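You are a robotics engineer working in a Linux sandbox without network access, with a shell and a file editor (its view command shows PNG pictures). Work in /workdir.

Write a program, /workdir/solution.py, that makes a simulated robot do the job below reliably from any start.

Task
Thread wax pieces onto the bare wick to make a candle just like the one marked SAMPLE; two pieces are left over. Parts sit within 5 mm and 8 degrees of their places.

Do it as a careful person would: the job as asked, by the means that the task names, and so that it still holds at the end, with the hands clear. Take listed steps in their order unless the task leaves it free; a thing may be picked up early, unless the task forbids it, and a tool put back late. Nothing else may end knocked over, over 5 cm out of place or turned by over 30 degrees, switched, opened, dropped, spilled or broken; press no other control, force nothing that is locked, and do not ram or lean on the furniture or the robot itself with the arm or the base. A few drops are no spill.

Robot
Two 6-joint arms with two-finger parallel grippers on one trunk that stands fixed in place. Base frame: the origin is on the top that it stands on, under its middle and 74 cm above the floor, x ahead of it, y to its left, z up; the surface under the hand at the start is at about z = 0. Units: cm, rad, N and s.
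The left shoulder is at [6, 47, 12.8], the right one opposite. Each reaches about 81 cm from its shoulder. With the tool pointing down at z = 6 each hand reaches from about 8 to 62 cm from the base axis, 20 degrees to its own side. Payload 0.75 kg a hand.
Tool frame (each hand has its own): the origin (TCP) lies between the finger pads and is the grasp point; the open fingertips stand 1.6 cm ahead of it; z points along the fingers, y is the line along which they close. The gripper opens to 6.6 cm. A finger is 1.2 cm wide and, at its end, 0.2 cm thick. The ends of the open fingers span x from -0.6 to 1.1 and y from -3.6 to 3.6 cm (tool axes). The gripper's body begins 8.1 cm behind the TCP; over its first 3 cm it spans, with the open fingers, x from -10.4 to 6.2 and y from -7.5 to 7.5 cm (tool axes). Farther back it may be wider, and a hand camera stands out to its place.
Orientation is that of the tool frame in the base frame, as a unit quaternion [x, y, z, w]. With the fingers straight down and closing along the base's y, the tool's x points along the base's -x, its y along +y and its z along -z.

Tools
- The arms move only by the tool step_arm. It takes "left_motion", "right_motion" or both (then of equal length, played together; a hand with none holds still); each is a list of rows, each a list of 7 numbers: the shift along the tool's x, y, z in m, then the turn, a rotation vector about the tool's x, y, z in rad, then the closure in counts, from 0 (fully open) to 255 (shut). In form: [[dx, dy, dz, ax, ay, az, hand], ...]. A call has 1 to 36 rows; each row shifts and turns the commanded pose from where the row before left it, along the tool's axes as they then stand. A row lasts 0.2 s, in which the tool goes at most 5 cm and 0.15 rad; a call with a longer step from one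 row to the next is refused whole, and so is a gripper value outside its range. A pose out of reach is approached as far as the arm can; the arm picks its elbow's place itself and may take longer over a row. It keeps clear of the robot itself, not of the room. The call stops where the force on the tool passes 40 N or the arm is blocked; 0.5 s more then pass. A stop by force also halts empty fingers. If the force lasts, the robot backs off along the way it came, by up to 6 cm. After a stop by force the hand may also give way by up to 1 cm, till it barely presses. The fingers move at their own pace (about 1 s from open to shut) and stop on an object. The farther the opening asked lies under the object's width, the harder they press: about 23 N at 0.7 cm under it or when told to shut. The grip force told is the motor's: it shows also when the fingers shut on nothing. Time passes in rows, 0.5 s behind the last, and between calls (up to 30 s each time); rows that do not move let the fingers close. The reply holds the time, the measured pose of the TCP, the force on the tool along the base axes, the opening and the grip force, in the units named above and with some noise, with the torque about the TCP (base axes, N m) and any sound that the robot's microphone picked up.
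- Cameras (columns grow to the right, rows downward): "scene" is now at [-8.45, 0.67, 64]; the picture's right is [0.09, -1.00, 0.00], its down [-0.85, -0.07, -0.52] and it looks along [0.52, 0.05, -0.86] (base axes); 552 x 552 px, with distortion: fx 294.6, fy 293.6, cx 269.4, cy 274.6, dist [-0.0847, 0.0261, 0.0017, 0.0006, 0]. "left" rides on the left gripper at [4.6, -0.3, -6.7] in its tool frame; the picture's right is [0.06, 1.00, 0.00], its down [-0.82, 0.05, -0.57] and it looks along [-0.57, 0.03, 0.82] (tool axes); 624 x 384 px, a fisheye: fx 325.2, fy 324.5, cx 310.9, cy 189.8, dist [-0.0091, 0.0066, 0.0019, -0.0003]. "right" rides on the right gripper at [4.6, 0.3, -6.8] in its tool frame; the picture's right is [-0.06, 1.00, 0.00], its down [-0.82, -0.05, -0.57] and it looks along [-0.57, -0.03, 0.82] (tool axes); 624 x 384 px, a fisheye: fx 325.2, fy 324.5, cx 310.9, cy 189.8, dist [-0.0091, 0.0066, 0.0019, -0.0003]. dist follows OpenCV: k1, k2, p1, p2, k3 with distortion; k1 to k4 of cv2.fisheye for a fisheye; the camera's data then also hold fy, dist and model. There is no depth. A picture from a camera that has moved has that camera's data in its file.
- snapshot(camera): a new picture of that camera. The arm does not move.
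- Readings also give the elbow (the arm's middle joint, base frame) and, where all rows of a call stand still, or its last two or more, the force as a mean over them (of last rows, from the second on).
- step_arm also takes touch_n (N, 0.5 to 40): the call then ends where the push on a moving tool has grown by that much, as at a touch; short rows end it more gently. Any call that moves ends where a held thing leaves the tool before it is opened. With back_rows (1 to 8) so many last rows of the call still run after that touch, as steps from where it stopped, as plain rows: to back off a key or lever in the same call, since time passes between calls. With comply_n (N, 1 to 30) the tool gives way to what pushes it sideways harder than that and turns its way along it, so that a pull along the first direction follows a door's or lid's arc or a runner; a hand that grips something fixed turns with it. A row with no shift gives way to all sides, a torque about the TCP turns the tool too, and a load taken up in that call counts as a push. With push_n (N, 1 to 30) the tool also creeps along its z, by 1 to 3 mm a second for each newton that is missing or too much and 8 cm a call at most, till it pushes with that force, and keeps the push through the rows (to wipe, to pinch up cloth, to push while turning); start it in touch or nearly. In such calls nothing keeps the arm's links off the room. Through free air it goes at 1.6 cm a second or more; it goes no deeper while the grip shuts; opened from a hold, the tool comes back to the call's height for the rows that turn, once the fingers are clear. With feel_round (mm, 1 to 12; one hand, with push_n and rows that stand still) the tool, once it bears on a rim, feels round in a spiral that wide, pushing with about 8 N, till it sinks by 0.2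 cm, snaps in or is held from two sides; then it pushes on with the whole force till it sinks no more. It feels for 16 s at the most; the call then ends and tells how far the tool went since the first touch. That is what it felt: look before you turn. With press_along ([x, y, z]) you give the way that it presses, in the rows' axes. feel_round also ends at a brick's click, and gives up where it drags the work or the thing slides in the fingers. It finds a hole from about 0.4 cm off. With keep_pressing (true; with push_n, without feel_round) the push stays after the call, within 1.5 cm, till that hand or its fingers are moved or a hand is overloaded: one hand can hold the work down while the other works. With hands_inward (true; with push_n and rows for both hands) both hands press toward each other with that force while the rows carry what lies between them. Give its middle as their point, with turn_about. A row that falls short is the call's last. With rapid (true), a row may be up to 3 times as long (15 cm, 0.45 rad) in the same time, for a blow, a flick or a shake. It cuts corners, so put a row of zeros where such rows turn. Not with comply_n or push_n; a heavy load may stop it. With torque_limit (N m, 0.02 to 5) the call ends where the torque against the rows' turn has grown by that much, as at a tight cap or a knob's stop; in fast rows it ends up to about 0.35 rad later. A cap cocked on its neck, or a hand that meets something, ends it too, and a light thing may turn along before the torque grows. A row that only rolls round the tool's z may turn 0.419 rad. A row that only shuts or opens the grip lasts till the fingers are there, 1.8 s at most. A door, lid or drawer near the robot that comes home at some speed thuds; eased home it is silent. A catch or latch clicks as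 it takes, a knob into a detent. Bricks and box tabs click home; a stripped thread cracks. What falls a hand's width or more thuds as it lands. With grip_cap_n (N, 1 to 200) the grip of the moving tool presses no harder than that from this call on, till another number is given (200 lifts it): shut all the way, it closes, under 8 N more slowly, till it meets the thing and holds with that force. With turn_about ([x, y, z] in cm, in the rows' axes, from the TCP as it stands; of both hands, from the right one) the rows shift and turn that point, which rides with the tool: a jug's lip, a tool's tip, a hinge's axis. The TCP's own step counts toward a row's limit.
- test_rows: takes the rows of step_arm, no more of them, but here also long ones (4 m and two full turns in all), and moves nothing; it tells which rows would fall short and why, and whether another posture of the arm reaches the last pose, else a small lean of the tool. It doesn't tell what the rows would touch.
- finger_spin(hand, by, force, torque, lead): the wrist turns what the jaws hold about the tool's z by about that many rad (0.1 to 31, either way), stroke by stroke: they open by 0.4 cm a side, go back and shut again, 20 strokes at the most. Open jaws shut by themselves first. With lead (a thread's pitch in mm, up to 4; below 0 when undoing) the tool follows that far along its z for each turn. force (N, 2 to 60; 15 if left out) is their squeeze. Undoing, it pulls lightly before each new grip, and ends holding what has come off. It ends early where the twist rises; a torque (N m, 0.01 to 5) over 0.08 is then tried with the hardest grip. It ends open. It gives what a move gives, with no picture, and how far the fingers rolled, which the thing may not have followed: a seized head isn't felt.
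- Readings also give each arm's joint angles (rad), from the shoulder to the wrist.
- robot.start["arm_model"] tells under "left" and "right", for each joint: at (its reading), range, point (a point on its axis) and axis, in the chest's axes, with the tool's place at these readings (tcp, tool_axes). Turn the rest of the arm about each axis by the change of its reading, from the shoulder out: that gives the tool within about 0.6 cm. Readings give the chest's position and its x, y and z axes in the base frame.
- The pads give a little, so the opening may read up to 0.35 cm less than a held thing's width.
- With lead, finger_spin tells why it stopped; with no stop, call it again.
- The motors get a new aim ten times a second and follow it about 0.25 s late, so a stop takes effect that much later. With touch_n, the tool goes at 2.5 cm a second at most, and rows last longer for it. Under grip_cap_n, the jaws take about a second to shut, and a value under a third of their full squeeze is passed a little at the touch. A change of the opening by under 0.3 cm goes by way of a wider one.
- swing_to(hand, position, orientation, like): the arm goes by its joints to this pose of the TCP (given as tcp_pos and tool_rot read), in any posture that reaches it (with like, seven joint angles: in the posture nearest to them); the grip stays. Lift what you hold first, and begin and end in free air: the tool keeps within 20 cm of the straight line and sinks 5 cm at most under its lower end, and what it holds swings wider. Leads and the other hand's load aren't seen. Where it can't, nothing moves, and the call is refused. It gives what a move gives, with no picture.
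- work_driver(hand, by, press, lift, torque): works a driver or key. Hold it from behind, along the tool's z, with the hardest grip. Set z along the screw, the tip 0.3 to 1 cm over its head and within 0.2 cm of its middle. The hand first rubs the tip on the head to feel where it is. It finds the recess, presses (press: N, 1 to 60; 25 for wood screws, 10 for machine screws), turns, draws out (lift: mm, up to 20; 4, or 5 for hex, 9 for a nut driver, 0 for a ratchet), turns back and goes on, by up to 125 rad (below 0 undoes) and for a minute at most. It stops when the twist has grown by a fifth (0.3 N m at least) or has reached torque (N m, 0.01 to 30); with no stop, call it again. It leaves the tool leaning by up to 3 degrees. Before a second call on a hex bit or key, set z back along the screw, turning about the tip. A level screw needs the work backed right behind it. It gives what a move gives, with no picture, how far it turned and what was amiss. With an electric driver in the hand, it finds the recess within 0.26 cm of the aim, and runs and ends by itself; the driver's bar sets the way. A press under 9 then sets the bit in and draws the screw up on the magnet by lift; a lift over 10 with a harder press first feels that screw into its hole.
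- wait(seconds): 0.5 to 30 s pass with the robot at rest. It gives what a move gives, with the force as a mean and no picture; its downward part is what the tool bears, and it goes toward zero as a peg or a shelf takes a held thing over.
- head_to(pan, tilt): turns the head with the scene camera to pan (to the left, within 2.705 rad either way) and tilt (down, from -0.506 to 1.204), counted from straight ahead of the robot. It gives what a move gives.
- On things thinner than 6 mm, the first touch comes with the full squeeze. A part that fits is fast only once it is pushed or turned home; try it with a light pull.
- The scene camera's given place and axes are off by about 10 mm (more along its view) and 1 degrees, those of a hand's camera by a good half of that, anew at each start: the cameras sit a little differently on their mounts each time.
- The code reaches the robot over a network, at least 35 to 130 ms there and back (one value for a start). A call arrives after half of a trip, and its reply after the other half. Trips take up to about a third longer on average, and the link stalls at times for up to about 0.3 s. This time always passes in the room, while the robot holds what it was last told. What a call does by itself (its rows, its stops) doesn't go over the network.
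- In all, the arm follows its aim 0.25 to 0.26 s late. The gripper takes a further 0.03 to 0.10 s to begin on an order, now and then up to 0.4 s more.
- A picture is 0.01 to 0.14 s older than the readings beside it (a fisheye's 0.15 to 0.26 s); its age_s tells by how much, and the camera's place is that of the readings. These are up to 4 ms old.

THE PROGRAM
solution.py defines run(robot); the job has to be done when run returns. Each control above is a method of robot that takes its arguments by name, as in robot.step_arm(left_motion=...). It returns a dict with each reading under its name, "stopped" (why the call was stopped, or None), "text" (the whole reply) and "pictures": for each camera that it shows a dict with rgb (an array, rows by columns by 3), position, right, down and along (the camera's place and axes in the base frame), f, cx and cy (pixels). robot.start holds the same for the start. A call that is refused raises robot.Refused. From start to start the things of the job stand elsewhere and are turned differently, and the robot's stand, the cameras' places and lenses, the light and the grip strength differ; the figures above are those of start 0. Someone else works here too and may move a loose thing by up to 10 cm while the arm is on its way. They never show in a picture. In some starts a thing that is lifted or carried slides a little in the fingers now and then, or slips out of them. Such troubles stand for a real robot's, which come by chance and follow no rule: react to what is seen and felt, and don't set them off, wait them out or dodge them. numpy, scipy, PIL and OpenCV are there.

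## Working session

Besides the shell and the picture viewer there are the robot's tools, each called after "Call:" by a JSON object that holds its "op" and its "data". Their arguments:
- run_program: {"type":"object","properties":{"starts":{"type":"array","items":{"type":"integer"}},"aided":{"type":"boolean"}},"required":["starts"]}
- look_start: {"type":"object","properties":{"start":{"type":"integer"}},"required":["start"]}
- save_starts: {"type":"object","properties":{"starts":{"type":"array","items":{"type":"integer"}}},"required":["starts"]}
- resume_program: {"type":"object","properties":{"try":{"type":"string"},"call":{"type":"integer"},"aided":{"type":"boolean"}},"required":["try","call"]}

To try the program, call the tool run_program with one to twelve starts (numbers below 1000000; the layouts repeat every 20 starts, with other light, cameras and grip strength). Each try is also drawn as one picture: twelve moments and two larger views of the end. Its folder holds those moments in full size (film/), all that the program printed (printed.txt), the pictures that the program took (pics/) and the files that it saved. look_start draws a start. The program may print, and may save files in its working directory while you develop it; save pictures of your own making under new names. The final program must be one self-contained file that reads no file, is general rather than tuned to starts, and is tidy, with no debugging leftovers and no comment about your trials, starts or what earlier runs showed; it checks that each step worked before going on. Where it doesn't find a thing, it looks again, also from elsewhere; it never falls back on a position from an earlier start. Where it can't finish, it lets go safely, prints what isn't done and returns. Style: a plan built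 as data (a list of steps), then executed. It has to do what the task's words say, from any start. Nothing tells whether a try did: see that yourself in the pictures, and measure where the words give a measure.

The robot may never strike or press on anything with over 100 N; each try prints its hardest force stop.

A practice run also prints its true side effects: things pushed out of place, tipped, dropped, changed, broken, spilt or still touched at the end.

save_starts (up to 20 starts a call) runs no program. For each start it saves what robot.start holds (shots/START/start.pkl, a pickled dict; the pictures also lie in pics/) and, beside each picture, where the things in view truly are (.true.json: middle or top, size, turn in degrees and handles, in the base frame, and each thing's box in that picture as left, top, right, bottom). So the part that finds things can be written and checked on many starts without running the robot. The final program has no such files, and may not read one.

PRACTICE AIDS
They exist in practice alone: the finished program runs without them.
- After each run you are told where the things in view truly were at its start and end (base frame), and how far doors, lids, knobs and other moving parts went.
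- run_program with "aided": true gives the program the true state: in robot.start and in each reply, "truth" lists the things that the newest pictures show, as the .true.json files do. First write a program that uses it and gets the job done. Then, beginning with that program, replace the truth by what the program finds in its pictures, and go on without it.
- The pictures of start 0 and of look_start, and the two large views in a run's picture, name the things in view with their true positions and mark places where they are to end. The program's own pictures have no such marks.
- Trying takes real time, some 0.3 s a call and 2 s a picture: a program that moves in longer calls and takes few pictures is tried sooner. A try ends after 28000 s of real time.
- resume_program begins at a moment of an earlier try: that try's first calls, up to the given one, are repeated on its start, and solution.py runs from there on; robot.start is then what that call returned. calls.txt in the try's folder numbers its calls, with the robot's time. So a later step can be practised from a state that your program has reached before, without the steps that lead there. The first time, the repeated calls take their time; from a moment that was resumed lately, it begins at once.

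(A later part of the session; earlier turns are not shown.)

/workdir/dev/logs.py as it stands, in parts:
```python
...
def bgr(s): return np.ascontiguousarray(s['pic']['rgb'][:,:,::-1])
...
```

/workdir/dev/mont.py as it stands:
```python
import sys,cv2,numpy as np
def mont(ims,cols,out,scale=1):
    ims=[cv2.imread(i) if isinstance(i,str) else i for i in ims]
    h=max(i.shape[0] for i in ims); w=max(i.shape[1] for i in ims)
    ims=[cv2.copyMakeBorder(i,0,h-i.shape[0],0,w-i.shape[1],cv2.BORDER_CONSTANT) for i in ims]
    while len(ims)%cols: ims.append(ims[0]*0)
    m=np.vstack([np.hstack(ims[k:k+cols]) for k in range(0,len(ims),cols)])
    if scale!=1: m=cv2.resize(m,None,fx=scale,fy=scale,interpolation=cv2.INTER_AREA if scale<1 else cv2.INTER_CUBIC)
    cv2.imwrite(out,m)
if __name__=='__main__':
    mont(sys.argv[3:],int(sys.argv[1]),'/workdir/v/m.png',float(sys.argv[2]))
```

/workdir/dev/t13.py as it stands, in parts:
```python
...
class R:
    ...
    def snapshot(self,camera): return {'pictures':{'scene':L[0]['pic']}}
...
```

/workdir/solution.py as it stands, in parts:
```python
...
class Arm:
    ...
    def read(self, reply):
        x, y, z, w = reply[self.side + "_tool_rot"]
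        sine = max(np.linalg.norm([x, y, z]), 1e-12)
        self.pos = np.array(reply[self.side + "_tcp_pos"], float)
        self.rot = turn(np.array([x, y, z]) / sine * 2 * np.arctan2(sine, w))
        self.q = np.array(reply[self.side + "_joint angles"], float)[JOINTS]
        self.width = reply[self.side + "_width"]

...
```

```bash
cd /workdir && for f in build.sh rec.py lib.py logs.py summ.py show.py replay.py crops.py low.py t13.py t11.py; do echo "--- $f"; cat dev/$f; done; ls -la runs/* | head -120
```

```text
--- build.sh
#!/bin/bash
# build.sh [extra run file]: development build with the recorder
cd /workdir
cat src/*.py $1 dev/rec.py > solution.py && python3 -c "import ast;ast.parse(open('solution.py').read())"
--- rec.py


import pickle as _pickle, time as _time
np.set_printoptions(suppress=True, linewidth=250, precision=2)
_LOG = []
_TXT = []


def note(*parts):
    text = " ".join("%.2f" % p if isinstance(p, (float, np.floating)) else str(p) for p in parts)
    _TXT.append("%4d %s" % (sum(e[0] != 'note' for e in _LOG) - 1, text))
    _LOG.append(('note', {'text': text}, None))


class Recorder:
    def __init__(self, robot):
        self._r = robot; self.start = robot.start; self.Refused = robot.Refused; _LOG.clear(); _TXT.clear(); _LOG.append(('start', {}, robot.start))
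    def __getattr__(self, name):
        f = getattr(self._r, name)
        def call(**kw):
            r = f(**kw)
            _LOG.append((name, kw, r))
            return r
        return call


_run = run


def run(robot):
    try:
        _run(Recorder(robot))
    except Exception:
        import traceback
        note(traceback.format_exc()); print(traceback.format_exc()[-600:])
    finally:
        _pickle.dump(_LOG, open('log.pkl', 'wb'))
        open('notes.txt', 'w').write("\n".join(_TXT) + "\n")
--- lib.py
import glob as _g
for _f in sorted(_g.glob('/workdir/src/*.py')):
    exec(compile(open(_f).read(), _f, 'exec'))
np.set_printoptions(suppress=True,linewidth=200,precision=2)
def shape_of(name):
    if 'dish' in name: return DISH
    return SMALL_DISC if 'orange' in name else {'disc':DISC,'bead':BEAD,'cone':CONE}[name.split()[2]]
def draw(im,P,shape,s,k=1,col=(0,255,0)):
    for p in P.pixel(outline(shape,s.centre,s.axis,60)):
        cv2.circle(im,(int((p[0]+.5)*k),int((p[1]+.5)*k)),1,col,-1)
    p=P.pixel(s.centre+s.axis*shape.height/2);cv2.circle(im,(int((p[0]+.5)*k),int((p[1]+.5)*k)),2,(0,255,255),-1)
def crop(P,shape,s,size=220,txt='',col=(0,255,0)):
    px=P.pixel(outline(shape,s.centre,s.axis,60));m=px.mean(0);h=np.abs(px-m).max()*1.25;k=size/2/h
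    M=np.array([[k,0,size/2-k*m[0]],[0,k,size/2-k*m[1]]])
    im=cv2.warpAffine(P.rgb[:,:,::-1].astype(np.uint8),M,(size,size),flags=cv2.INTER_CUBIC)
    for p in px: cv2.circle(im,tuple((M@[*p,1]).round().astype(int)),1,col,-1)
    cv2.circle(im,tuple((M@[*P.pixel(s.centre+s.axis*shape.height/2),1]).round().astype(int)),2,(0,255,255),-1)
    cv2.putText(im,txt,(2,12),0,.42,(255,255,255))
    return im
_M={}
def mount_of(start,side):
    key=(id(start),side)
    if key not in _M:
        class R: pass
        R.start=start
        a=Arm(R,side);P=Picture(start['pictures'][side])
        Rn=a.rot_at.T@P.rot;tn=a.rot_at.T@(P.pos-a.tcp_at)
        _M[key]=(Rn,tn,*fit_mount(P,Rn,tn)[:2],P.cast)
    return _M[key]
def hand_picture(s):
    Rn,tn,Rm,tm,cast=mount_of(s['start'],s['cam'])
    P=Picture(s['pic'],cast);Rt=P.rot@Rn.T;pt=P.pos-Rt@tn
    P.rot=Rt@Rm;P.pos=pt+Rt@tm;P.tool=(Rt,pt)
    return P
def note(*a): print(*['%.2f'%p if isinstance(p,(float,np.floating)) else p for p in a])
--- logs.py
import pickle,numpy as np,cv2,glob,sys,json
from mont import mont
def load(run):
    """list of dict(note, pic, cam, truth, state) for each snapshot"""
    log=pickle.load(open(f'/workdir/runs/{run}/log.pkl','rb'))
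    out=[];note={};state=log[0][2];n=0
    for name,kw,r in log[1:]:
        if name=='note':
            note=kw
            if out and out[-1]['call']==n and 'text' in kw: out[-1]['after'].append(kw['text'].strip())
            continue
        n+=1
        if name=='snapshot':
            out.append(dict(note=note,call=n,after=[],cam=kw['camera'],pic=r['pictures'][kw['camera']],truth={o['name']:o for o in r.get('truth',[])},state=state,start=log[0][2],run=run))
        elif r is not None and 'left_tcp_pos' in r: state=r
    return out
def calls(run): return [e for e in pickle.load(open(f'/workdir/runs/{run}/log.pkl','rb')) if e[0]!='note']
def bgr(s): return np.ascontiguousarray(s['pic']['rgb'][:,:,::-1])
def truth_of(start,cam='scene'):
    T={}
    for f in glob.glob(f'/workdir/shots/{start}/pics/*.true.json'):
        d=json.load(open(f))
        for o in (d if isinstance(d,list) else d.get('things',d.get('truth',[]))): T[o['name']]=o
    return T
--- summ.py
import sys,glob,re
for d in sorted(glob.glob('/workdir/runs/%s_start*'%sys.argv[1]),key=lambda d:int(d.split('start')[1])):
    try: T=open(d+'/notes.txt').read().split('\n')
    except Exception: print(d,'no notes');continue
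    piece='';per={};order=[]
    for l in T:
        if '== ' in l:
            piece=' '.join(l.split()[3:]);per.setdefault(piece,dict(g=0,m=0,t=0,c=0))
        for k,w in (('g',' miss '),('m',' measure '),('t','try on -0.35'),('c','grasp choice')):
            if w in l: per[piece][k]+=1
    print(d.split('/')[-1],' '.join('%s:%d/%d/%d'%(p[:3],v['g'],v['m'],v['t']) for p,v in per.items() if p!='None'))
    for l in T:
        if 'TROUBLE' in l or 'Error' in l or 'lowering ended' in l: print('    ',l[:150])
--- show.py
from logs import *
run=sys.argv[1];L={s['call']:s for s in load(run)};ims=[]
for c in sys.argv[4:]:
    im=bgr(L[int(c)]);cv2.putText(im,c+' '+L[int(c)]['cam'],(3,im.shape[0]-6),0,.6,(255,255,255),2);ims.append(im)
mont(ims,int(sys.argv[2]),'/workdir/v/m.png',float(sys.argv[3]))
--- replay.py
from logs import *; import lib; from lib import *
import re
class Fake:
    def __init__(s,start): s.start=start;s.queue=[]
    def snapshot(s,camera): return s.queue.pop(0)
def nums(t): return np.array([float(x) for x in re.findall(r'-?\d+\.?\d*',t)])
def replay(run,only=None):
    C=calls(run);txt=open(f'/workdir/runs/{run}/notes.txt').read().split('\n')
    R=Fake(C[0][2]);w=Workshop(R);H={h.side:h for h in w.hands};order=[Piece(c,s) for c,s in (('blue',DISC),('white',BEAD),('pink',DISC),('yellow',BEAD),('green',DISC),('purple',BEAD),('orange',SMALL_DISC),('red',CONE))]
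    out=[];lib.note=lambda *a:out.append(' '.join('%.2f'%p if isinstance(p,(float,np.floating)) else str(p) for p in a))
    piece=None;places=[]
    for l in txt:
        if not l.strip(): continue
        c=int(l.split()[0]);body=l[5:]
        if body.startswith('dishes') and w.dish is None: w.dish=nums(body)[3:6]
        if body.startswith('== '):
            p=[p for p in order if body.endswith(str(p))]
            if p: piece=p[0];w.layers=order[:order.index(piece)]
            if 'thread' in body: fresh=True
        if body.startswith('  dish ') and (piece is None or only is None or piece.colour in only):
            R.queue=[C[c][2]];h=H[C[c][1]['camera']]
            try: d=w.sight_wick(h,7)
            except Trouble as t: print(c,t);continue
            if piece is None:
                places.append(d)
                if len(places)==2: w.dish=np.r_[np.mean(places,0)[:2],1.25]
            else: w.watched_tip=d+17*h.up
        if body.startswith('  held ') and '[' in body: v=nums(body[body.index('['):]);w.held=(v[:3],unit(v[3:6]));width=v[6]
        if body.startswith('  measure') and (only is None or piece.colour in only):
            h=H[C[c-1][1]['camera']];h.width=width;h.grip=255;w.grasp=Grasp(piece,h,0,0);R.queue=[C[c-1][2],C[c][2]]
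            if fresh: w.tip=w.dish+17*UP;fresh=False
            w.heading=h.heading_to(w.dish)
            try: w.measure(piece)
            except Trouble as t: out[-1]+=' !!'+str(t)[:12]
            yield c,piece,body,out[-1],w
if __name__=='__main__':
    for a in sys.argv[1:]:
        run,_,only=a.partition(':')
        for c,piece,old,new,w in replay(run,only.split(',') if only else None):
            short=lambda t:re.sub(r' rough \[.*?\]| tilt \S+|measure ','',t)
            print(run[4:],c,piece.colour[:3],old.split()[1],'->',short(new))
--- crops.py
from logs import *; from lib import *
def watcher_shots(run):
    L=load(run);piece=None
    txt=open(f'/workdir/runs/{run}/notes.txt').read().split('\n')
    cur={}
    for l in txt:
        if '== ' in l and len(l.split())>3: piece=' '.join(l.split()[3:])
        if ' measure ' in l: cur[int(l.split()[0])]=(piece,l)
    return [(s,*cur[s['call']]) for s in L if s['call'] in cur]
if __name__=='__main__':
    ims=[]
    for a in sys.argv[1:]:
        run,cs=a.split(':');W={s['call']:(s,p,l) for s,p,l in watcher_shots(run)}
        for c in cs.split(','):
            s,p,l=W[int(c)];im=bgr(s)[110:330,200:420].copy();im=cv2.resize(im,(400,400),interpolation=cv2.INTER_CUBIC)
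            cv2.putText(im,run[4:]+' '+c,(3,390),0,.6,(0,0,255),2);ims.append(im)
    mont(ims,4,'/workdir/v/m.png',1)
--- low.py
from logs import *; from lib import *
import re
for run in sys.argv[1:]:
    C=calls(run);txt=open(f'/workdir/runs/{run}/notes.txt').read().split('\n')
    print(run,'max elbow',max(max(r['left_joint angles'][3],r['right_joint angles'][3]) for n,kw,r in C if 'left_joint angles' in r),[ (i,r[k][:90]) for i,(n,kw,r) in enumerate(C) for k in r if 'reach' in k])
    for l in txt:
        if '  held ' in l and '[' in l: held=l[l.index('['):]
        if 'heading' in l: dep=l.split()[3:]
        if '  measure' in l: tip=l[l.index('tip'):]
        if '== let_go' in l:
            c=int(l.split()[0]);n,kw,r=C[c];side='left' if 'left_motion' in kw else 'right'
            print(' ',c,side[0],' '.join(l.split()[3:]),held,*dep,'z',r[side+'_tcp_pos'][2],'F',r[side+'_wrist_force'],tip[-7:])
--- t13.py
from logs import *; from lib import *
import time
L=load('005_start12')
class R:
    start=L[0]['start']
    def snapshot(self,camera): return {'pictures':{'scene':L[0]['pic']}}
w=Workshop(R());w.rest=lambda:None
for h in w.hands:
    print(h.limits.T);h.aim_q=h.solve(*w.rest_pose(h));h.aim_pos,h.aim_rot=h.forward(h.aim_q)[:2]
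w.survey()
for p in w.spots:
    t=time.time();print(p,end='');w.choose_grasp(p)
print(time.time()-t)
--- t11.py
from logs import *; from lib import *
import time
name=lambda p:f"{p.colour} wax {p.shape.name.split()[-1]}"
def test(tag,pic,T):
    t=time.time();P=Picture(pic);S,D=find_dishes(P);o=[]
    off=D-T['wick dish']['centre'] if D is not None else np.zeros(3)
    hid=np.zeros(P.light.shape,bool)
    for n,c in(('sample candle',S),('wick dish',D)):
        if c is None:o.append(n+(' MISSING' if n in T else ' unseen'))
        elif n not in T:o.append(n+' ghost?')
        elif np.linalg.norm((c-T[n]['centre']-off)[:2])>1.6:o.append(n+' off %s'%(c-T[n]['centre']-off)[:2])
    if S is not None: hid|=hidden_by_candle(P,S)
    if D is not None: hid|=silhouette(P,DISH,Sighting(P.to_camera(D),UP@P.rot))
    F=find_pieces(P,PIECES,hid);E=[]
    for p in PIECES:
        n=name(p)
        if p not in F:
            if n in T:o.append(n+' MISSING')
        elif n not in T:o.append(n+' ghost? %s'%F[p])
        else:
            e=np.linalg.norm((F[p]-T[n]['centre']-off)[:2]);E.append(e)
            if e>2.2:o.append(n+' off %.1f'%e)
    if o: print(tag,'%.1fs max %.1f'%(time.time()-t,max(E)),o)
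for r in ('005_start0','005_start2','005_start8','005_start12'):
    s=load(r)[0];test(r,s['pic'],s['truth'])
for k in range(60):
    st=pickle.load(open(f'/workdir/shots/{k}/start.pkl','rb'))
    test(k,st['pictures']['scene'],truth_of(k))
runs/002_start0:
total 7104
drwxr-xr-x  2 agent agent    4096 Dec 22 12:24 .
drwxr-xr-x 26 agent agent    4096 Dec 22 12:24 ..
-rw-r--r--  1 agent agent    1047 Jan  1  1970 calls.txt
-rw-r--r--  1 agent agent 1074757 Jan  1  1970 film.png
-rw-r--r--  1 agent agent 6165600 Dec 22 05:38 log.pkl
-rw-r--r--  1 agent agent    9427 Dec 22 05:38 printed.txt
-rw-r--r--  1 agent agent    3417 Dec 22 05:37 solution.py

runs/005_start0:
total 22172
drwxr-xr-x  2 agent agent     4096 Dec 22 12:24 .
drwxr-xr-x 26 agent agent     4096 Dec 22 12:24 ..
-rw-r--r--  1 agent agent     1245 Jan  1  1970 calls.txt
-rw-r--r--  1 agent agent  1171230 Jan  1  1970 film.png
-rw-r--r--  1 agent agent 21497594 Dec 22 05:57 log.pkl
-rw-r--r--  1 agent agent     1254 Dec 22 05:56 printed.txt
-rw-r--r--  1 agent agent    12289 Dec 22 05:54 solution.py

runs/005_start12:
total 22156
drwxr-xr-x  2 agent agent     4096 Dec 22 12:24 .
drwxr-xr-x 26 agent agent     4096 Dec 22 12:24 ..
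-rw-r--r--  1 agent agent     1224 Jan  1  1970 calls.txt
-rw-r--r--  1 agent agent  1158080 Jan  1  1970 film.png
-rw-r--r--  1 agent agent 21492437 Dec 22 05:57 log.pkl
-rw-r--r--  1 agent agent     1252 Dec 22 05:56 printed.txt
-rw-r--r--  1 agent agent    12289 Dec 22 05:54 solution.py

runs/005_start2:
total 22144
drwxr-xr-x  2 agent agent     4096 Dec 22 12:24 .
drwxr-xr-x 26 agent agent     4096 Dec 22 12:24 ..
-rw-r--r--  1 agent agent     1254 Jan  1  1970 calls.txt
-rw-r--r--  1 agent agent  1135435 Jan  1  1970 film.png
-rw-r--r--  1 agent agent 21500677 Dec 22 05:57 log.pkl
-rw-r--r--  1 agent agent     1270 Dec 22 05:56 printed.txt
-rw-r--r--  1 agent agent    12289 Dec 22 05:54 solution.py

runs/005_start8:
total 22160
drwxr-xr-x  2 agent agent     4096 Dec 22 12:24 .
drwxr-xr-x 26 agent agent     4096 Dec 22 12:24 ..
-rw-r--r--  1 agent agent     1224 Jan  1  1970 calls.txt
-rw-r--r--  1 agent agent  1164482 Jan  1  1970 film.png
-rw-r--r--  1 agent agent 21490581 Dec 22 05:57 log.pkl
-rw-r--r--  1 agent agent     1246 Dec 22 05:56 printed.txt
-rw-r--r--  1 agent agent    12289 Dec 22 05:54 solution.py

runs/006_start0:
total 39152
drwxr-xr-x  2 agent agent     4096 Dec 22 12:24 .
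drwxr-xr-x 26 agent agent     4096 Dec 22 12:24 ..
-rw-r--r--  1 agent agent     2375 Jan  1  1970 calls.txt
-rw-r--r--  1 agent agent  1160335 Jan  1  1970 film.png
-rw-r--r--  1 agent agent 38837278 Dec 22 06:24 log.pkl
-rw-r--r--  1 agent agent     9190 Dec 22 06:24 notes.txt
-rw-r--r--  1 agent agent        0 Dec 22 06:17 printed.txt
-rw-r--r--  1 agent agent    63997 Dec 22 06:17 solution.py

runs/006_start1:
total 19192
drwxr-xr-x  2 agent agent     4096 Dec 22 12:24 .
drwxr-xr-x 26 agent agent     4096 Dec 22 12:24 ..
-rw-r--r--  1 agent agent      900 Jan  1  1970 calls.txt
-rw-r--r--  1 agent agent  1137434 Jan  1  1970 film.png
-rw-r--r--  1 agent agent 18423390 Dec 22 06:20 log.pkl
-rw-r--r--  1 agent agent     5026 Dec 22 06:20 notes.txt
-rw-r--r--  1 agent agent      509 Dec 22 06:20 printed.txt
-rw-r--r--  1 agent agent    63997 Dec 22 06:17 solution.py

runs/007_start0:
total 11784
drwxr-xr-x  2 agent agent     4096 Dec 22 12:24 .
drwxr-xr-x 26 agent agent     4096 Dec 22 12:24 ..
-rw-r--r--  1 agent agent      539 Jan  1  1970 calls.txt
-rw-r--r--  1 agent agent  1199943 Jan  1  1970 film.png
-rw-r--r--  1 agent agent 10773956 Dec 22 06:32 log.pkl
-rw-r--r--  1 agent agent     2868 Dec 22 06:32 notes.txt
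-rw-r--r--  1 agent agent      444 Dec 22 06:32 printed.txt
-rw-r--r--  1 agent agent    66316 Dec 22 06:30 solution.py

runs/007_start1:
total 11004
drwxr-xr-x  2 agent agent     4096 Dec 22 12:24 .
drwxr-xr-x 26 agent agent     4096 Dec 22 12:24 ..
-rw-r--r--  1 agent agent      463 Jan  1  1970 calls.txt
-rw-r--r--  1 agent agent  1132299 Jan  1  1970 film.png
-rw-r--r--  1 agent agent 10039923 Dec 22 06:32 log.pkl
-rw-r--r--  1 agent agent     2717 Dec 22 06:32 notes.txt
-rw-r--r--  1 agent agent      444 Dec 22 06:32 printed.txt
-rw-r--r--  1 agent agent    66316 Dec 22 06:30 solution.py

runs/008_start0:
total 18856
drwxr-xr-x  2 agent agent     4096 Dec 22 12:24 .
drwxr-xr-x 26 agent agent     4096 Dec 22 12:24 ..
-rw-r--r--  1 agent agent      843 Jan  1  1970 calls.txt
-rw-r--r--  1 agent agent  1192907 Jan  1  1970 film.png
-rw-r--r--  1 agent agent 18017737 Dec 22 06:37 log.pkl
-rw-r--r--  1 agent agent     4769 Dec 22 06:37 notes.txt
-rw-r--r--  1 agent agent      517 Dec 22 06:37 printed.txt
-rw-r--r--  1 agent agent    66590 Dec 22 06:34 solution.py

runs/008_start1:
total 1228
drwxr-xr-x  2 agent agent    4096 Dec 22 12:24 .
drwxr-xr-x 26 agent agent    4096 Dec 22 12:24 ..
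-rw-r--r--  1 agent agent    2493 Jan  1  1970 calls.txt
-rw-r--r--  1 agent agent 1152799 Jan  1  1970 film.png
-rw-r--r--  1 agent agent   14198 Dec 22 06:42 notes.txt
-rw-r--r--  1 agent agent     601 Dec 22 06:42 printed.txt
-rw-r--r--  1 agent agent   66590 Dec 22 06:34 solution.py

runs/009_start0:
total 1276
drwxr-xr-x  2 agent agent    4096 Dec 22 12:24 .
drwxr-xr-x 26 agent agent    4096 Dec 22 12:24 ..
-rw-r--r--  1 agent agent    4666 Jan  1  1970 calls.txt
```

```bash
cd /workdir && ls -la runs/011_*/ | grep -v '^d\|^total' | head -70; nproc; free -g; df -h /workdir | tail -1; python3 dev/summ.py 011
```

```text
runs/011_start1/:
-rw-r--r--  1 agent agent    7495 Jan  1  1970 calls.txt
-rw-r--r--  1 agent agent 1162420 Jan  1  1970 film.png
-rw-r--r--  1 agent agent   27905 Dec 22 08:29 notes.txt
-rw-r--r--  1 agent agent      84 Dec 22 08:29 printed.txt
-rw-r--r--  1 agent agent   78923 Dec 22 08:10 solution.py

runs/011_start10/:
-rw-r--r--  1 agent agent    7773 Jan  1  1970 calls.txt
-rw-r--r--  1 agent agent 1063524 Jan  1  1970 film.png
-rw-r--r--  1 agent agent   28623 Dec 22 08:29 notes.txt
-rw-r--r--  1 agent agent     178 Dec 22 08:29 printed.txt
-rw-r--r--  1 agent agent   78923 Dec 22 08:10 solution.py

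runs/011_start11/:
-rw-r--r--  1 agent agent    6533 Jan  1  1970 calls.txt
-rw-r--r--  1 agent agent 1167745 Jan  1  1970 film.png
-rw-r--r--  1 agent agent   23759 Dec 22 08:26 notes.txt
-rw-r--r--  1 agent agent      73 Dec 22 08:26 printed.txt
-rw-r--r--  1 agent agent   78923 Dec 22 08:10 solution.py

runs/011_start3/:
-rw-r--r--  1 agent agent    8065 Jan  1  1970 calls.txt
-rw-r--r--  1 agent agent 1204510 Jan  1  1970 film.png
-rw-r--r--  1 agent agent   30486 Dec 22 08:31 notes.txt
-rw-r--r--  1 agent agent      31 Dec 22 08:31 printed.txt
-rw-r--r--  1 agent agent   78923 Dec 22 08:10 solution.py

runs/011_start5/:
-rw-r--r--  1 agent agent     3834 Jan  1  1970 calls.txt
-rw-r--r--  1 agent agent  1075236 Jan  1  1970 film.png
-rw-r--r--  1 agent agent 37526299 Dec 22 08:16 log.pkl
-rw-r--r--  1 agent agent    22580 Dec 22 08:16 notes.txt
-rw-r--r--  1 agent agent      469 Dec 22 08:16 printed.txt
-rw-r--r--  1 agent agent    78923 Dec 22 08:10 solution.py

runs/011_start6/:
-rw-r--r--  1 agent agent    7260 Jan  1  1970 calls.txt
-rw-r--r--  1 agent agent 1154966 Jan  1  1970 film.png
-rw-r--r--  1 agent agent   26947 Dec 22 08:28 notes.txt
-rw-r--r--  1 agent agent      81 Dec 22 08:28 printed.txt
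-rw-r--r--  1 agent agent   78923 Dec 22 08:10 solution.py

runs/011_start8/:
-rw-r--r--  1 agent agent    3522 Jan  1  1970 calls.txt
-rw-r--r--  1 agent agent 1150445 Jan  1  1970 film.png
-rw-r--r--  1 agent agent   15786 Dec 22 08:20 notes.txt
-rw-r--r--  1 agent agent     573 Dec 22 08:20 printed.txt
-rw-r--r--  1 agent agent   78923 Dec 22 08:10 solution.py

runs/011_start9/:
-rw-r--r--  1 agent agent    7458 Jan  1  1970 calls.txt
-rw-r--r--  1 agent agent 1205021 Jan  1  1970 film.png
-rw-r--r--  1 agent agent   26801 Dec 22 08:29 notes.txt
-rw-r--r--  1 agent agent      84 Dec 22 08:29 printed.txt
-rw-r--r--  1 agent agent   78923 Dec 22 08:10 solution.py
2
               total        used        free      shared  buff/cache   available
Mem:               3           0           3           0           0           3
Swap:              0           0           0
/dev/vda        252G  1.9G   80G   3% /
011_start1 blu:1/6/1 whi:1/5/1 pin:1/5/1 yel:1/6/1 gre:1/6/1 pur:1/5/1 ora:1/4/1 red:1/5/1
      282 TROUBLE reach_for the orange small disc is not where it was
011_start3 blu:1/4/1 whi:1/4/1 pin:1/10/1 yel:1/6/1 gre:1/5/1 pur:1/4/1 ora:1/11/1 red:1/10/1
011_start5 blu:1/4/1 whi:1/4/1 pin:0/0/0
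       94 TROUBLE reach_for the pink disc is not where it was
      108 TROUBLE reach_for no hand gets at the pink disc
      121 TROUBLE reach_for no hand gets at the pink disc
      134 TROUBLE reach_for no hand gets at the pink disc
      147 TROUBLE reach_for no hand gets at the pink disc
      160 TROUBLE reach_for no hand gets at the pink disc
      173 TROUBLE reach_for no hand gets at the pink disc
      186 TROUBLE reach_for no hand gets at the pink disc
011_start6 blu:1/5/1 whi:1/5/1 pin:1/4/1 yel:2/6/1 gre:1/4/1 pur:1/6/1 ora:1/5/1 red:1/6/1
        5 TROUBLE find_wick_dish no upright wick shows on the dish
011_start8 blu:1/11/2 whi:1/5/1
       50 TROUBLE thread the watching camera does not find the blue disc
      112 TROUBLE thread the left arm fell short (held back)
      136 TROUBLE let_go the left arm fell short (held back)
      149 TROUBLE reach_for the white bead is not where it was
      154 TROUBLE reach_for the white bead is not where it was
      159 TROUBLE reach_for the white bead is not where it was
      164 TROUBLE reach_for the white bead is not where it was
      169 TROUBLE reach_for the white bead is not where it was
      174 TROUBLE reach_for the white bead is not where it was
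011_start9 blu:1/4/1 whi:2/4/1 pin:1/4/1 yel:1/5/1 gre:2/4/1 pur:1/5/1 ora:1/4/1 red:2/8/1
      255 TROUBLE reach_for the orange small disc is not where it was
011_start10 blu:1/5/1 whi:1/7/1 pin:1/5/1 yel:1/5/1 gre:1/5/1 pur:1/4/1 ora:1/4/1 red:1/4/1
      156 TROUBLE reach_for the yellow bead is not where it was
      170 TROUBLE reach_for the yellow bead is not where it was
      299 TROUBLE reach_for the orange small disc is not where it was
011_start11 blu:1/4/1 whi:1/5/1 pin:1/4/1 yel:1/5/1 gre:1/5/1 pur:1/4/1 ora:1/4/1 red:1/4/1
      140 TROUBLE thread no upright wick shows on the dish
      166   lowering ended the right arm fell short (stopped in row 10 (right hand): the force on the tool changed by as much as was asked; the commanded p
```

```bash
cd /workdir && sed -n 1,140p runs/011_start8/notes.txt | cut -c1-210
```

```text
   0 == survey None
   0   travel left [32. 42. 28.] gap 16.13 1
   1   travel right [ 32. -42.  28.] gap 18.19 1
   3 dishes [48.49  0.3   1.25] [28.01  4.9   1.25]
   3 survey ['blue disc [17. 17.]', 'green disc [28. 43.]', 'green bead [ 18. -25.]', 'orange small disc [15.  6.]', 'pink disc [14. 31.]', 'purple bead [ 26. -27.]', 'red cone [41. 13.]', 'white disc [33. 21.]
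   3 == find_wick_dish None
   3   travel left [21.07 18.19 29.  ] gap 17.39 1
   5   dish 0.92 0.97 [29.    4.79  0.78] [-0.03 -0.01  1.  ] wick 0.68
   5   travel right [22.15 -8.91 29.  ] gap 12.81 1
   7   dish 0.83 0.98 [29.36  4.47  1.5 ] [-0.02 -0.02  1.  ] wick 0.73
   7 == read_sample None
   7   travel left [32. 42. 28.] gap 12.81 1
   8   travel right [ 32. -42.  28.] gap 17.38 1
   9   travel left [39.11 11.39 15.5 ] gap 5.78 1
  11   read left ['blue disc', 'white bead', 'pink disc', 'yellow bead', 'green disc', 'purple bead', 'orange small disc', 'red cone'] 0.71
  11   travel right [ 39.11 -11.32  15.5 ] gap 12.35 1
  13   read right ['blue disc', 'white bead', 'pink disc', 'yellow bead', 'green disc', 'purple bead', 'orange small disc', 'red cone'] 0.84
  13 == get_clear blue disc
  13   travel left [32. 42. 28.] gap 5.98 1
  14   travel right [ 32. -42.  28.] gap 12.35 1
  15 == find blue disc
  16 dishes [49.76 -0.11  1.25] [29.18  4.63  1.25]
  16 survey ['blue disc [19. 17.]', 'green disc [29. 42.]', 'green bead [ 19. -25.]', 'orange small disc [17.  5.]', 'pink disc [15. 30.]', 'purple bead [ 27. -28.]', 'red cone [43. 12.]', 'white disc [34. 20.]
  16 == reach_for blue disc
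  16   grasp choice left cost 3.28 swing -60.00 lean 28.00
  17   travel left [22.49 22.37 10.49] gap 12.60 1
  19   piece 0.98 0.97 1.00 [17.96 16.7   1.21] [-0.01 -0.    1.  ]
  19   grasp choice left cost 2.27 swing -58.80 lean 28.00
  22   piece 0.98 0.97 1.00 [18.22 16.61  1.38] [-0.02 -0.01  1.  ]
  23   come down 0 [ 0.1  -0.   -0.17] lag [-9. 10.  8.  9.  2. -8.] [-1  1  1  1 -1 -1]
  25   piece 0.68 0.96 1.00 [18.22 16.48  1.49] [-0.03 -0.01  1.  ]
  25   miss -0.00 0.13 -0.07
  25 == take blue disc
  28   held 0.93 0.95 1.00 [0.51 0.03 1.  ] [-0.47  0.   -0.88] 5.30
  28 == carry blue disc
  28   heading 5 depth 13.05 fall 3.35
  28   travel left [29.09  4.63 23.12] gap 4.32 1
  29   travel right [23.04 -9.05 29.  ] gap 4.26 1
  30 == thread blue disc
  31   dish 0.82 0.98 [29.37  4.53  1.44] [-0.05 -0.11  0.99] wick 0.75
  32   held 0.71 0.91 1.00 [0.55 0.03 0.94] [-0.49 -0.01 -0.87] 5.30
  33   measure 0.60 0.90 0.87 wick 0.61 0.56 rough [1.56 2.88 3.42] aside [0.23 0.03] gap 5.15 tilt -0.79 tip [29.07  4.7  16.59]
  34   come down 0 [ 0.06  0.07 -0.41] lag [-10.   6.   7.   5.  -7.  -2.] [-1  1  1 -1 -1  1]
  35   come down 0 [-0.   -0.11  0.26] lag [-11.   9.   9.   7.  -3.  -0.] [-1  1  1 -1 -1  1]
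  36   come down 1 [-0.11  0.14 -0.23] lag [-12.  10.   2.   7.  -4.  -4.] [-1  1  1 -1 -1  1]
  37   come down 2 [ 0.   -0.11  0.37] lag [-13.  13.   8.   6.  -5.  -2.] [-1  1  1 -1 -1  1]
  38   held 0.86 0.93 1.00 [0.52 0.02 0.99] [-0.48 -0.   -0.88] 5.30
  39   measure 0.69 0.92 0.81 wick 0.59 0.48 rough [ 1.48  2.55 -0.93] aside [ 0.15 -0.16] gap 1.37 tilt 0.21 tip [29.08  4.61 16.16]
  40   come down 0 [-0.02  0.   -0.32] lag [-13.   8.   6.   5.  -4.   1.] [-1  1  1 -1 -1  1]
  41   come down 1 [ 0.1   0.12 -0.08] lag [-13.   8.   3.  11.  -3.  -4.] [-1  1  1 -1 -1  1]
  42   come down 2 [-0.03  0.06  0.03] lag [-12.   9.   4.   9.  -6.  -4.] [-1  1  1 -1 -1  1]
  43   held 0.70 0.93 1.00 [0.52 0.02 0.98] [-0.48 -0.01 -0.88] 5.30
  44   measure 0.71 0.93 0.76 wick 0.60 0.44 rough [ 1.37  2.63 -1.63] aside [ 0.12 -0.01] gap 0.69 tilt 1.07 tip [29.01  4.54 16.19]
  46   held 0.76 0.92 1.00 [0.53 0.02 0.96] [-0.48 -0.   -0.88] 5.30
  47   measure 0.74 0.94 0.59 wick 0.53 0.54 rough [ 2.01  3.47 -3.67] aside [ 0.28 -0.12] gap -0.30 tilt 2.08 tip [28.88  4.66 16.1 ]
  47   try on -0.35 gap -0.30 turned 0.13
  49   held 0.89 0.91 1.00 [0.53 0.02 0.99] [-0.48  0.   -0.88] 5.30
  50   measure 0.24 0.65 0.56 wick 0.57 0.60 rough [-1.31 -1.88  1.68] aside [-0.17  0.72] gap -0.72 tilt 2.70 tip [29.37  3.78 15.65]
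  50 TROUBLE thread the watching camera does not find the blue disc
  50 == get_clear blue disc
  51   travel right [ 32. -42.  28.] gap 9.23 1
  52   travel left [32. 42. 28.] gap 2.33 1
  54   held 0.94 0.96 1.00 [0.51 0.02 1.01] [-0.47  0.01 -0.88] 5.30
  54   heading 5 depth 13.05 fall 3.35
  54 == find blue disc
  55 dishes [49.79 -0.15  1.25] [29.2   4.63  1.25]
  55 survey ['green disc [29. 42.]', 'green bead [ 19. -25.]', 'orange small disc [17.  5.]', 'pink disc [15. 30.]', 'purple bead [ 27. -28.]', 'red cone [43. 12.]', 'white disc [34. 20.]', 'white bead [ 5. 29.
  55 == carry blue disc
  55   heading 5 depth 13.05 fall 3.35
  55   travel left [29.09  4.62 23.13] gap 4.30 1
  56   travel right [23.04 -9.05 29.  ] gap 4.17 1
  57 == thread blue disc
  58   dish 0.84 0.98 [29.42  4.56  1.32] [-0.04 -0.09  0.99] wick 0.75
  59   held 0.67 0.90 1.00 [0.56 0.04 0.9 ] [-0.49 -0.02 -0.87] 5.30
  60   measure 0.63 0.89 0.82 wick 0.60 0.57 rough [1.19 2.43 3.47] aside [0.07 0.03] gap 4.96 tilt -1.73 tip [29.06  4.68 16.79]
  61   come down 0 [-0.    0.12 -0.42] lag [-10.  10.  -1.   5.   0.  -5.] [-1  1  1 -1 -1 -1]
  62   come down 0 [0.01 0.05 0.09] lag [-10.  11.  -0.   6.  -1.  -9.] [-1  1  1 -1 -1 -1]
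  63   come down 1 [-0.09 -0.12  0.15] lag [-13.  11.   2.   9.  -2. -13.] [-1  1  1 -1 -1 -1]
  64   come down 2 [0.09 0.04 0.17] lag [-12.  13.   4.   9.  -4.  -9.] [-1  1  1 -1 -1 -1]
  65   held 0.89 0.93 1.00 [0.53 0.02 0.99] [-0.48 -0.01 -0.88] 5.30
  66   measure 0.75 0.93 0.89 wick 0.59 0.49 rough [ 1.21  2.12 -0.77] aside [ 0.13 -0.08] gap 1.10 tilt 0.54 tip [29.12  4.58 16.42]
  67   come down 0 [-0.07  0.07 -0.21] lag [-12.  12.   2.   9.  -5. -10.] [-1  1  1 -1 -1 -1]
  68   come down 1 [ 0.06 -0.01 -0.11] lag [-12.   9.   3.  10.  -6. -10.] [-1  1  1 -1 -1 -1]
  69   come down 2 [ 0.03  0.02 -0.16] lag [-11.   8.   1.  11.  -4.  -8.] [-1  1  1 -1 -1 -1]
  70   held 0.85 0.93 1.00 [0.53 0.02 0.98] [-0.48 -0.   -0.88] 5.30
  71   measure 0.78 0.93 1.00 wick 0.53 0.45 rough [ 1.3   2.18 -1.44] aside [ 0.15 -0.04] gap 0.53 tilt 1.01 tip [29.14  4.54 16.35]
  72   come down 0 [ 0.13 -0.1   0.62] lag [-10.  15.   9.  12.  -3.  -7.] [-1  1  1 -1 -1 -1]
  73   come down 1 [-0.13  0.08 -0.53] lag [-11.   9.   2.   9.  -3.  -8.] [-1  1  1 -1 -1 -1]
  74   come down 2 [0.01 0.07 0.08] lag [-10.  10.   3.   6.  -7.  -4.] [-1  1  1 -1 -1 -1]
  75   held 0.84 0.93 1.00 [0.53 0.02 0.98] [-0.48 -0.   -0.88] 5.30
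  76   measure 0.88 0.94 0.75 wick 0.44 0.48 rough [ 1.24  2.2  -1.35] aside [ 0.07 -0.03] gap 0.64 tilt 0.03 tip [29.18  4.5  16.42]
  78   held 0.83 0.92 1.00 [0.54 0.05 0.98] [-0.48  0.   -0.88] 5.30
  79   measure 0.91 0.95 0.30 wick 0.52 0.54 rough [ 2.08  3.41 -3.61] aside [ 0.23 -0.3 ] gap -0.15 tilt 0.40 tip [29.04  4.86 16.14]
  79   try on -0.35 gap -0.15 turned 0.41
  81   held 0.94 0.91 0.92 [0.52 0.03 1.  ] [-0.48  0.   -0.88] 5.30
  82   measure 0.88 0.94 0.23 wick 0.37 0.60 rough [ 2.    3.12 -4.47] aside [ 0.23 -0.36] gap -1.02 tilt 0.14 tip [29.09  4.83 16.  ]
  82   try on -1.20 gap -1.02 turned 0.28
  83 == let_go blue disc
  86   top 0.55 0.88 [0.51 0.09 0.17]
  86 == get_clear white bead
  86   travel right [ 32. -42.  28.] gap 6.50 1
  87   travel left [32. 42. 28.] gap 3.22 1
  88 == find white bead
  89 dishes [49.65 -0.08  1.25] [29.51  4.51  1.25]
  89 survey ['green disc [29. 42.]', 'green bead [ 19. -25.]', 'orange small disc [17.  5.]', 'pink disc [15. 30.]', 'purple bead [ 27. -28.]', 'red cone [43. 12.]', 'white disc [34. 20.]', 'white bead [ 5. 29.
  89 == reach_for white bead
  89   grasp choice left cost 2.68 swing -105.00 lean 28.00
  90   travel left [10.74 27.07 10.39] gap 8.09 1
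  93   piece 0.95 0.92 1.00 [ 5.01 28.81  0.95] [-0. -0.  1.]
  93   grasp choice left cost 1.73 swing -106.55 lean 28.00
  96   piece 0.94 0.93 1.00 [ 5.01 28.62  0.99] [-0.01 -0.    1.  ]
  97   come down 0 [ 0.25  0.17 -0.12] lag [ -6.  16.   4.  19.   1. -10.] [-1  1  1  1 -1 -1]
  98   come down 1 [-0.02  0.05 -0.03] lag [-6. 16.  3. 19.  2. -8.] [-1  1  1  1 -1 -1]
 100   piece 0.89 0.92 1.00 [ 5.02 28.49  1.03] [-0.03 -0.    1.  ]
 100   miss 0.07 0.16 0.02
 100 == take white bead
 103   held 0.77 0.95 1.00 [0.52 0.05 1.06] [-0.49  0.02 -0.87] 4.31
 103 == carry white bead
 103   heading 5 depth 13.75 fall 1.15
 103   travel left [29.01  4.64 23.53] gap 4.61 1
 104   travel right [23.04 -9.05 29.  ] gap 4.00 1
 105 == thread white bead
 106   dish 0.82 0.96 [29.72  4.39  1.4 ] [-0.07 -0.14  0.99] wick 0.78
 107   held 0.76 0.92 1.00 [0.57 0.02 1.  ] [-0.51  0.   -0.86] 4.31
 108   measure 0.58 0.87 0.60 wick 0.51 0.47 rough [0.29 2.19 4.53] aside [-0.63  0.33] gap 5.67 tilt -1.48 tip [29.48  4.37 16.22]
 109   come down 0 [ 0.12  0.32 -0.31] lag [-6. 14. -2.  6. -4.  1.] [-1  1  1 -1 -1  1]
 110   come down 0 [-0.19 -0.25  0.88] lag [-14.  23.  10.  10.  -8.   0.] [-1  1  1 -1 -1  1]
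 111   come down 1 [ 0.14 -0.18  0.94] lag [-12.  35.  17.   8.  -0.   2.] [-1  1  1 -1 -1  1]
 112 TROUBLE thread the left arm fell short (held back)
 112 == get_clear white bead
 113   travel right [ 32. -42.  28.] gap 6.36 1
 114   travel left [32. 42. 28.] gap 3.47 1
 116   held 0.78 0.95 1.00 [0.57 0.04 0.89] [-0.53 -0.04 -0.85] 4.32
 116   heading 5 depth 13.60 fall 1.30
 116 == find white bead
 117 dishes [49.68 -0.11  1.25] [29.51  4.47  1.25]
 117 survey ['green disc [29. 42.]', 'green bead [ 19. -25.]', 'orange small disc [17.  5.]', 'pink disc [15. 30.]', 'purple bead [ 27. -28.]', 'red cone [43. 12.]', 'white disc [34. 20.]', 'white bead [-12.   
 117 == carry white bead
 117   heading 5 depth 13.60 fall 1.30
 117   travel left [29.12  4.61 23.41] gap 4.56 1
```

```bash
cd /workdir && python3 - <<'E'
s=open('dev/rec.py').read()
s=s.replace("""        _pickle.dump(_LOG, open('log.pkl', 'wb'))
""","""        blob = _pickle.dumps(_LOG)
        for k in range(0, len(blob), 30000000):
            open('log.%02d' % (k // 30000000), 'wb').write(blob[k:k + 30000000])
""")
open('dev/rec.py','w').write(s)
s=open('dev/logs.py').read()
s=s.replace("def load(run):","""def raw(run):
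    return pickle.loads(b''.join(open(f,'rb').read() for f in sorted(glob.glob(f'/workdir/runs/{run}/log.*'))))
def load(run):""").replace("pickle.load(open(f'/workdir/runs/{run}/log.pkl','rb'))","raw(run)")
open('dev/logs.py','w').write(s)
E
cat > dev/e6.py <<'E'


def run(robot):
    r = robot.snapshot(camera="right")
    r = robot.snapshot(camera="left")
    print(sorted(robot.start.keys()))
E
cp solution.py dev/solution_011.py; dev/build.sh dev/e6.py; sed -n 28,36p runs/011_start8/calls.txt; sed -n 140,175p runs/011_start8/notes.txt | cut -c1-200
```

```text
28 60.2 s snapshot
29 65.3 s step_arm
30 69.1 s step_arm
31 69.1 s snapshot
32 69.3 s snapshot
33 70.6 s snapshot
34 72.9 s step_arm
35 75.1 s step_arm
36 77.4 s step_arm
 117   travel left [29.12  4.61 23.41] gap 4.56 1
 118   travel right [18.73 -6.12 29.  ] gap 4.85 1
 119 == thread white bead
 120   dish 0.81 0.96 [29.59  4.49  1.61] [-0.02 -0.04  1.  ] wick 0.76
 121   held 0.86 0.90 1.00 [0.55 0.03 0.92] [-0.53 -0.04 -0.85] 4.32
 122   measure 0.93 0.96 0.23 wick 0.63 0.62 rough [0.86 1.38 0.44] aside [0.3 0.8] gap 0.99 tilt 0.86 tip [29.3   4.34 17.6 ]
 123   come down 0 [ 0.1   0.54 -3.37] lag [ -2. -31. -25.  10.  -4. -11.] [-1  1  1  1 -1 -1]
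 124   come down 0 [ 0.31  0.12 -0.08] lag [  4. -35. -20.  16.  -9. -12.] [-1  1  1  1 -1 -1]
 125   come down 1 [-0.03 -0.04  0.08] lag [  3. -35. -18.  15. -10. -12.] [-1  1  1  1 -1 -1]
 126   held 0.75 0.86 1.00 [0.55 0.02 0.93] [-0.52 -0.03 -0.85] 4.32
 127   measure 1.00 0.97 0.55 wick 0.60 0.61 rough [0.37 0.23 0.31] aside [ 0.07 -0.08] gap 0.62 tilt 2.47 tip [29.27  4.22 17.65]
 129   held 0.75 0.86 1.00 [0.56 0.03 0.92] [-0.54 -0.04 -0.84] 4.32
 130   measure 0.79 0.96 0.87 wick 0.62 0.66 rough [ 0.04  0.13 -0.35] aside [-0.01  0.06] gap -0.29 tilt 0.23 tip [29.32  4.23 17.6 ]
 130   try on -0.35 gap -0.29 turned 1.09
 132   held 0.84 0.87 1.00 [0.55 0.03 0.94] [-0.53 -0.04 -0.85] 4.32
 133   measure 0.74 0.97 0.96 wick 0.62 0.67 rough [-0.03  0.13 -1.34] aside [-0.03  0.09] gap -1.31 tilt 0.61 tip [29.3   4.22 17.56]
 133   try on -1.20 gap -1.31 turned 0.50
 134 == let_go white bead
 136 TROUBLE let_go the left arm fell short (held back)
 136 == get_clear white bead
 136   travel right [ 32. -42.  28.] gap 6.47 1
 137   travel left [32. 42. 28.] gap 4.40 1
 138 == find white bead
 138   travel left [21.75 18.23 15.5 ] gap 14.75 1
 140   read left ['blue disc'] 0.90
 140   travel left [17.54 14.87 15.5 ] gap 13.33 1
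 142   read left [] 0.00
 142   travel left [26.85 19.96 15.5 ] gap 13.73 1
 144   read left ['blue disc'] 0.96
 144   travel left [32. 42. 28.] gap 14.75 1
 146 dishes [49.68 -0.14  1.25] [29.49  4.5   1.25]
 146 survey ['green disc [29. 42.]', 'green bead [ 19. -25.]', 'orange small disc [17.  5.]', 'pink disc [15. 30.]', 'purple bead [ 27. -28.]', 'red cone [43. 12.]', 'white disc [34. 20.]', 'white bea
 146 == reach_for white bead
 146   grasp choice left cost 3.67 swing 30.00 lean 46.00
 147   travel left [-13.58  18.85  10.31] gap 10.17 1
 149   piece 0.23 1.00 0.00 [-15.53   6.3    1.4 ] [-0.22 -0.39  0.89]
```

Call:
{"op": "resume_program", "data": {"try": "011_start8", "call": 30, "aided": true}}

```text
start 8: the program ran to its end; ended at 69 s after 2 calls; force stops 0; side effects: stack blue disc is still touched; picture: runs/012_start8/film.png
truly, at the start (base frame, cm): wick dish middle [28.7, 4.5, 8.9], turned -5.0 degrees; blue wax disc middle [18.2, 16.5, 1.7], turned 54.0 degrees; white wax bead middle [4.8, 28.3, 1.1], turned 147.0 degrees; pink wax disc middle [14.7, 29.3, 1.3], turned -174.0 degrees; yellow wax bead middle [31.9, -5.2, 1.7], turned -8.0 degrees; green wax disc middle [29.3, 41.6, 0.8], turned -177.0 degrees; purple wax bead middle [26.5, -26.6, 2.0], turned 178.0 degrees; orange wax disc middle [16.7, 5.3, 0.8], turned -91.0 degrees; red wax cone middle [42.4, 12.3, 1.1], turned 140.0 degrees; white wax disc middle [32.9, 19.6, 1.7], turned -90.0 degrees; wax board middle [26.5, 26.0, 0.5], turned -90.0 degrees; colour board middle [24.2, -16.9, 0.5], turned -84.0 degrees; sample candle middle [49.9, -0.2, 8.9], turned -86.0 degrees; green wax bead middle [18.5, -23.9, 2.0], turned -84.0 degrees
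truly, at the end (base frame, cm): wick dish middle [28.7, 4.5, 8.9], turned -5.0 degrees; blue wax disc middle [28.9, 4.6, 22.6], turned 119.0 degrees; white wax bead middle [4.8, 28.3, 1.1], turned 147.0 degrees; pink wax disc middle [14.7, 29.3, 1.3], turned -174.0 degrees; yellow wax bead middle [31.9, -5.2, 1.7], turned -8.0 degrees; green wax disc middle [29.3, 41.6, 0.8], turned -177.0 degrees; purple wax bead middle [26.5, -26.6, 2.0], turned 178.0 degrees; orange wax disc middle [16.7, 5.3, 0.8], turned -91.0 degrees; red wax cone middle [42.4, 12.3, 1.1], turned 140.0 degrees; white wax disc middle [32.9, 19.6, 1.7], turned -90.0 degrees; sample candle middle [49.9, -0.2, 8.9], turned -86.0 degrees; colour board middle [24.2, -16.9, 0.5], turned -84.0 degrees; green wax bead middle [18.5, -23.9, 2.0], turned -84.0 degrees; wax board middle [26.5, 26.0, 0.5], turned -90.0 degrees
['arm_model', 'chest axes', 'chest position', 'clock', 'head pan, tilt', 'left_elbow', 'left_grip_force', 'left_joint angles', 'left_mean force', 'left_moment', 'left_tcp_pos', 'left_tool_rot', 'left_width', 'left_wrist_force', 'pictures', "right joints allow a turn about the tool's z of", 'right_elbow', 'right_grip_force', 'right_joint angles', 'right_mean force', 'right_moment', 'right_tcp_pos', 'right_tool_rot', 'right_width', 'right_wrist_force', 'stopped', 'text', 'truth']
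```

```bash
cd /workdir/dev && python3 - <<'E'
from logs import *
L=load('012_start8')
a=cv2.resize(bgr(L[0]),None,fx=2,fy=2,interpolation=cv2.INTER_CUBIC);b=cv2.resize(bgr(L[1]),None,fx=2,fy=2,interpolation=cv2.INTER_CUBIC)
cv2.imwrite('/workdir/v/m.png',np.hstack([a[:,250:1000],b[:,250:1000]]))
E
```

```text
(no output)
```

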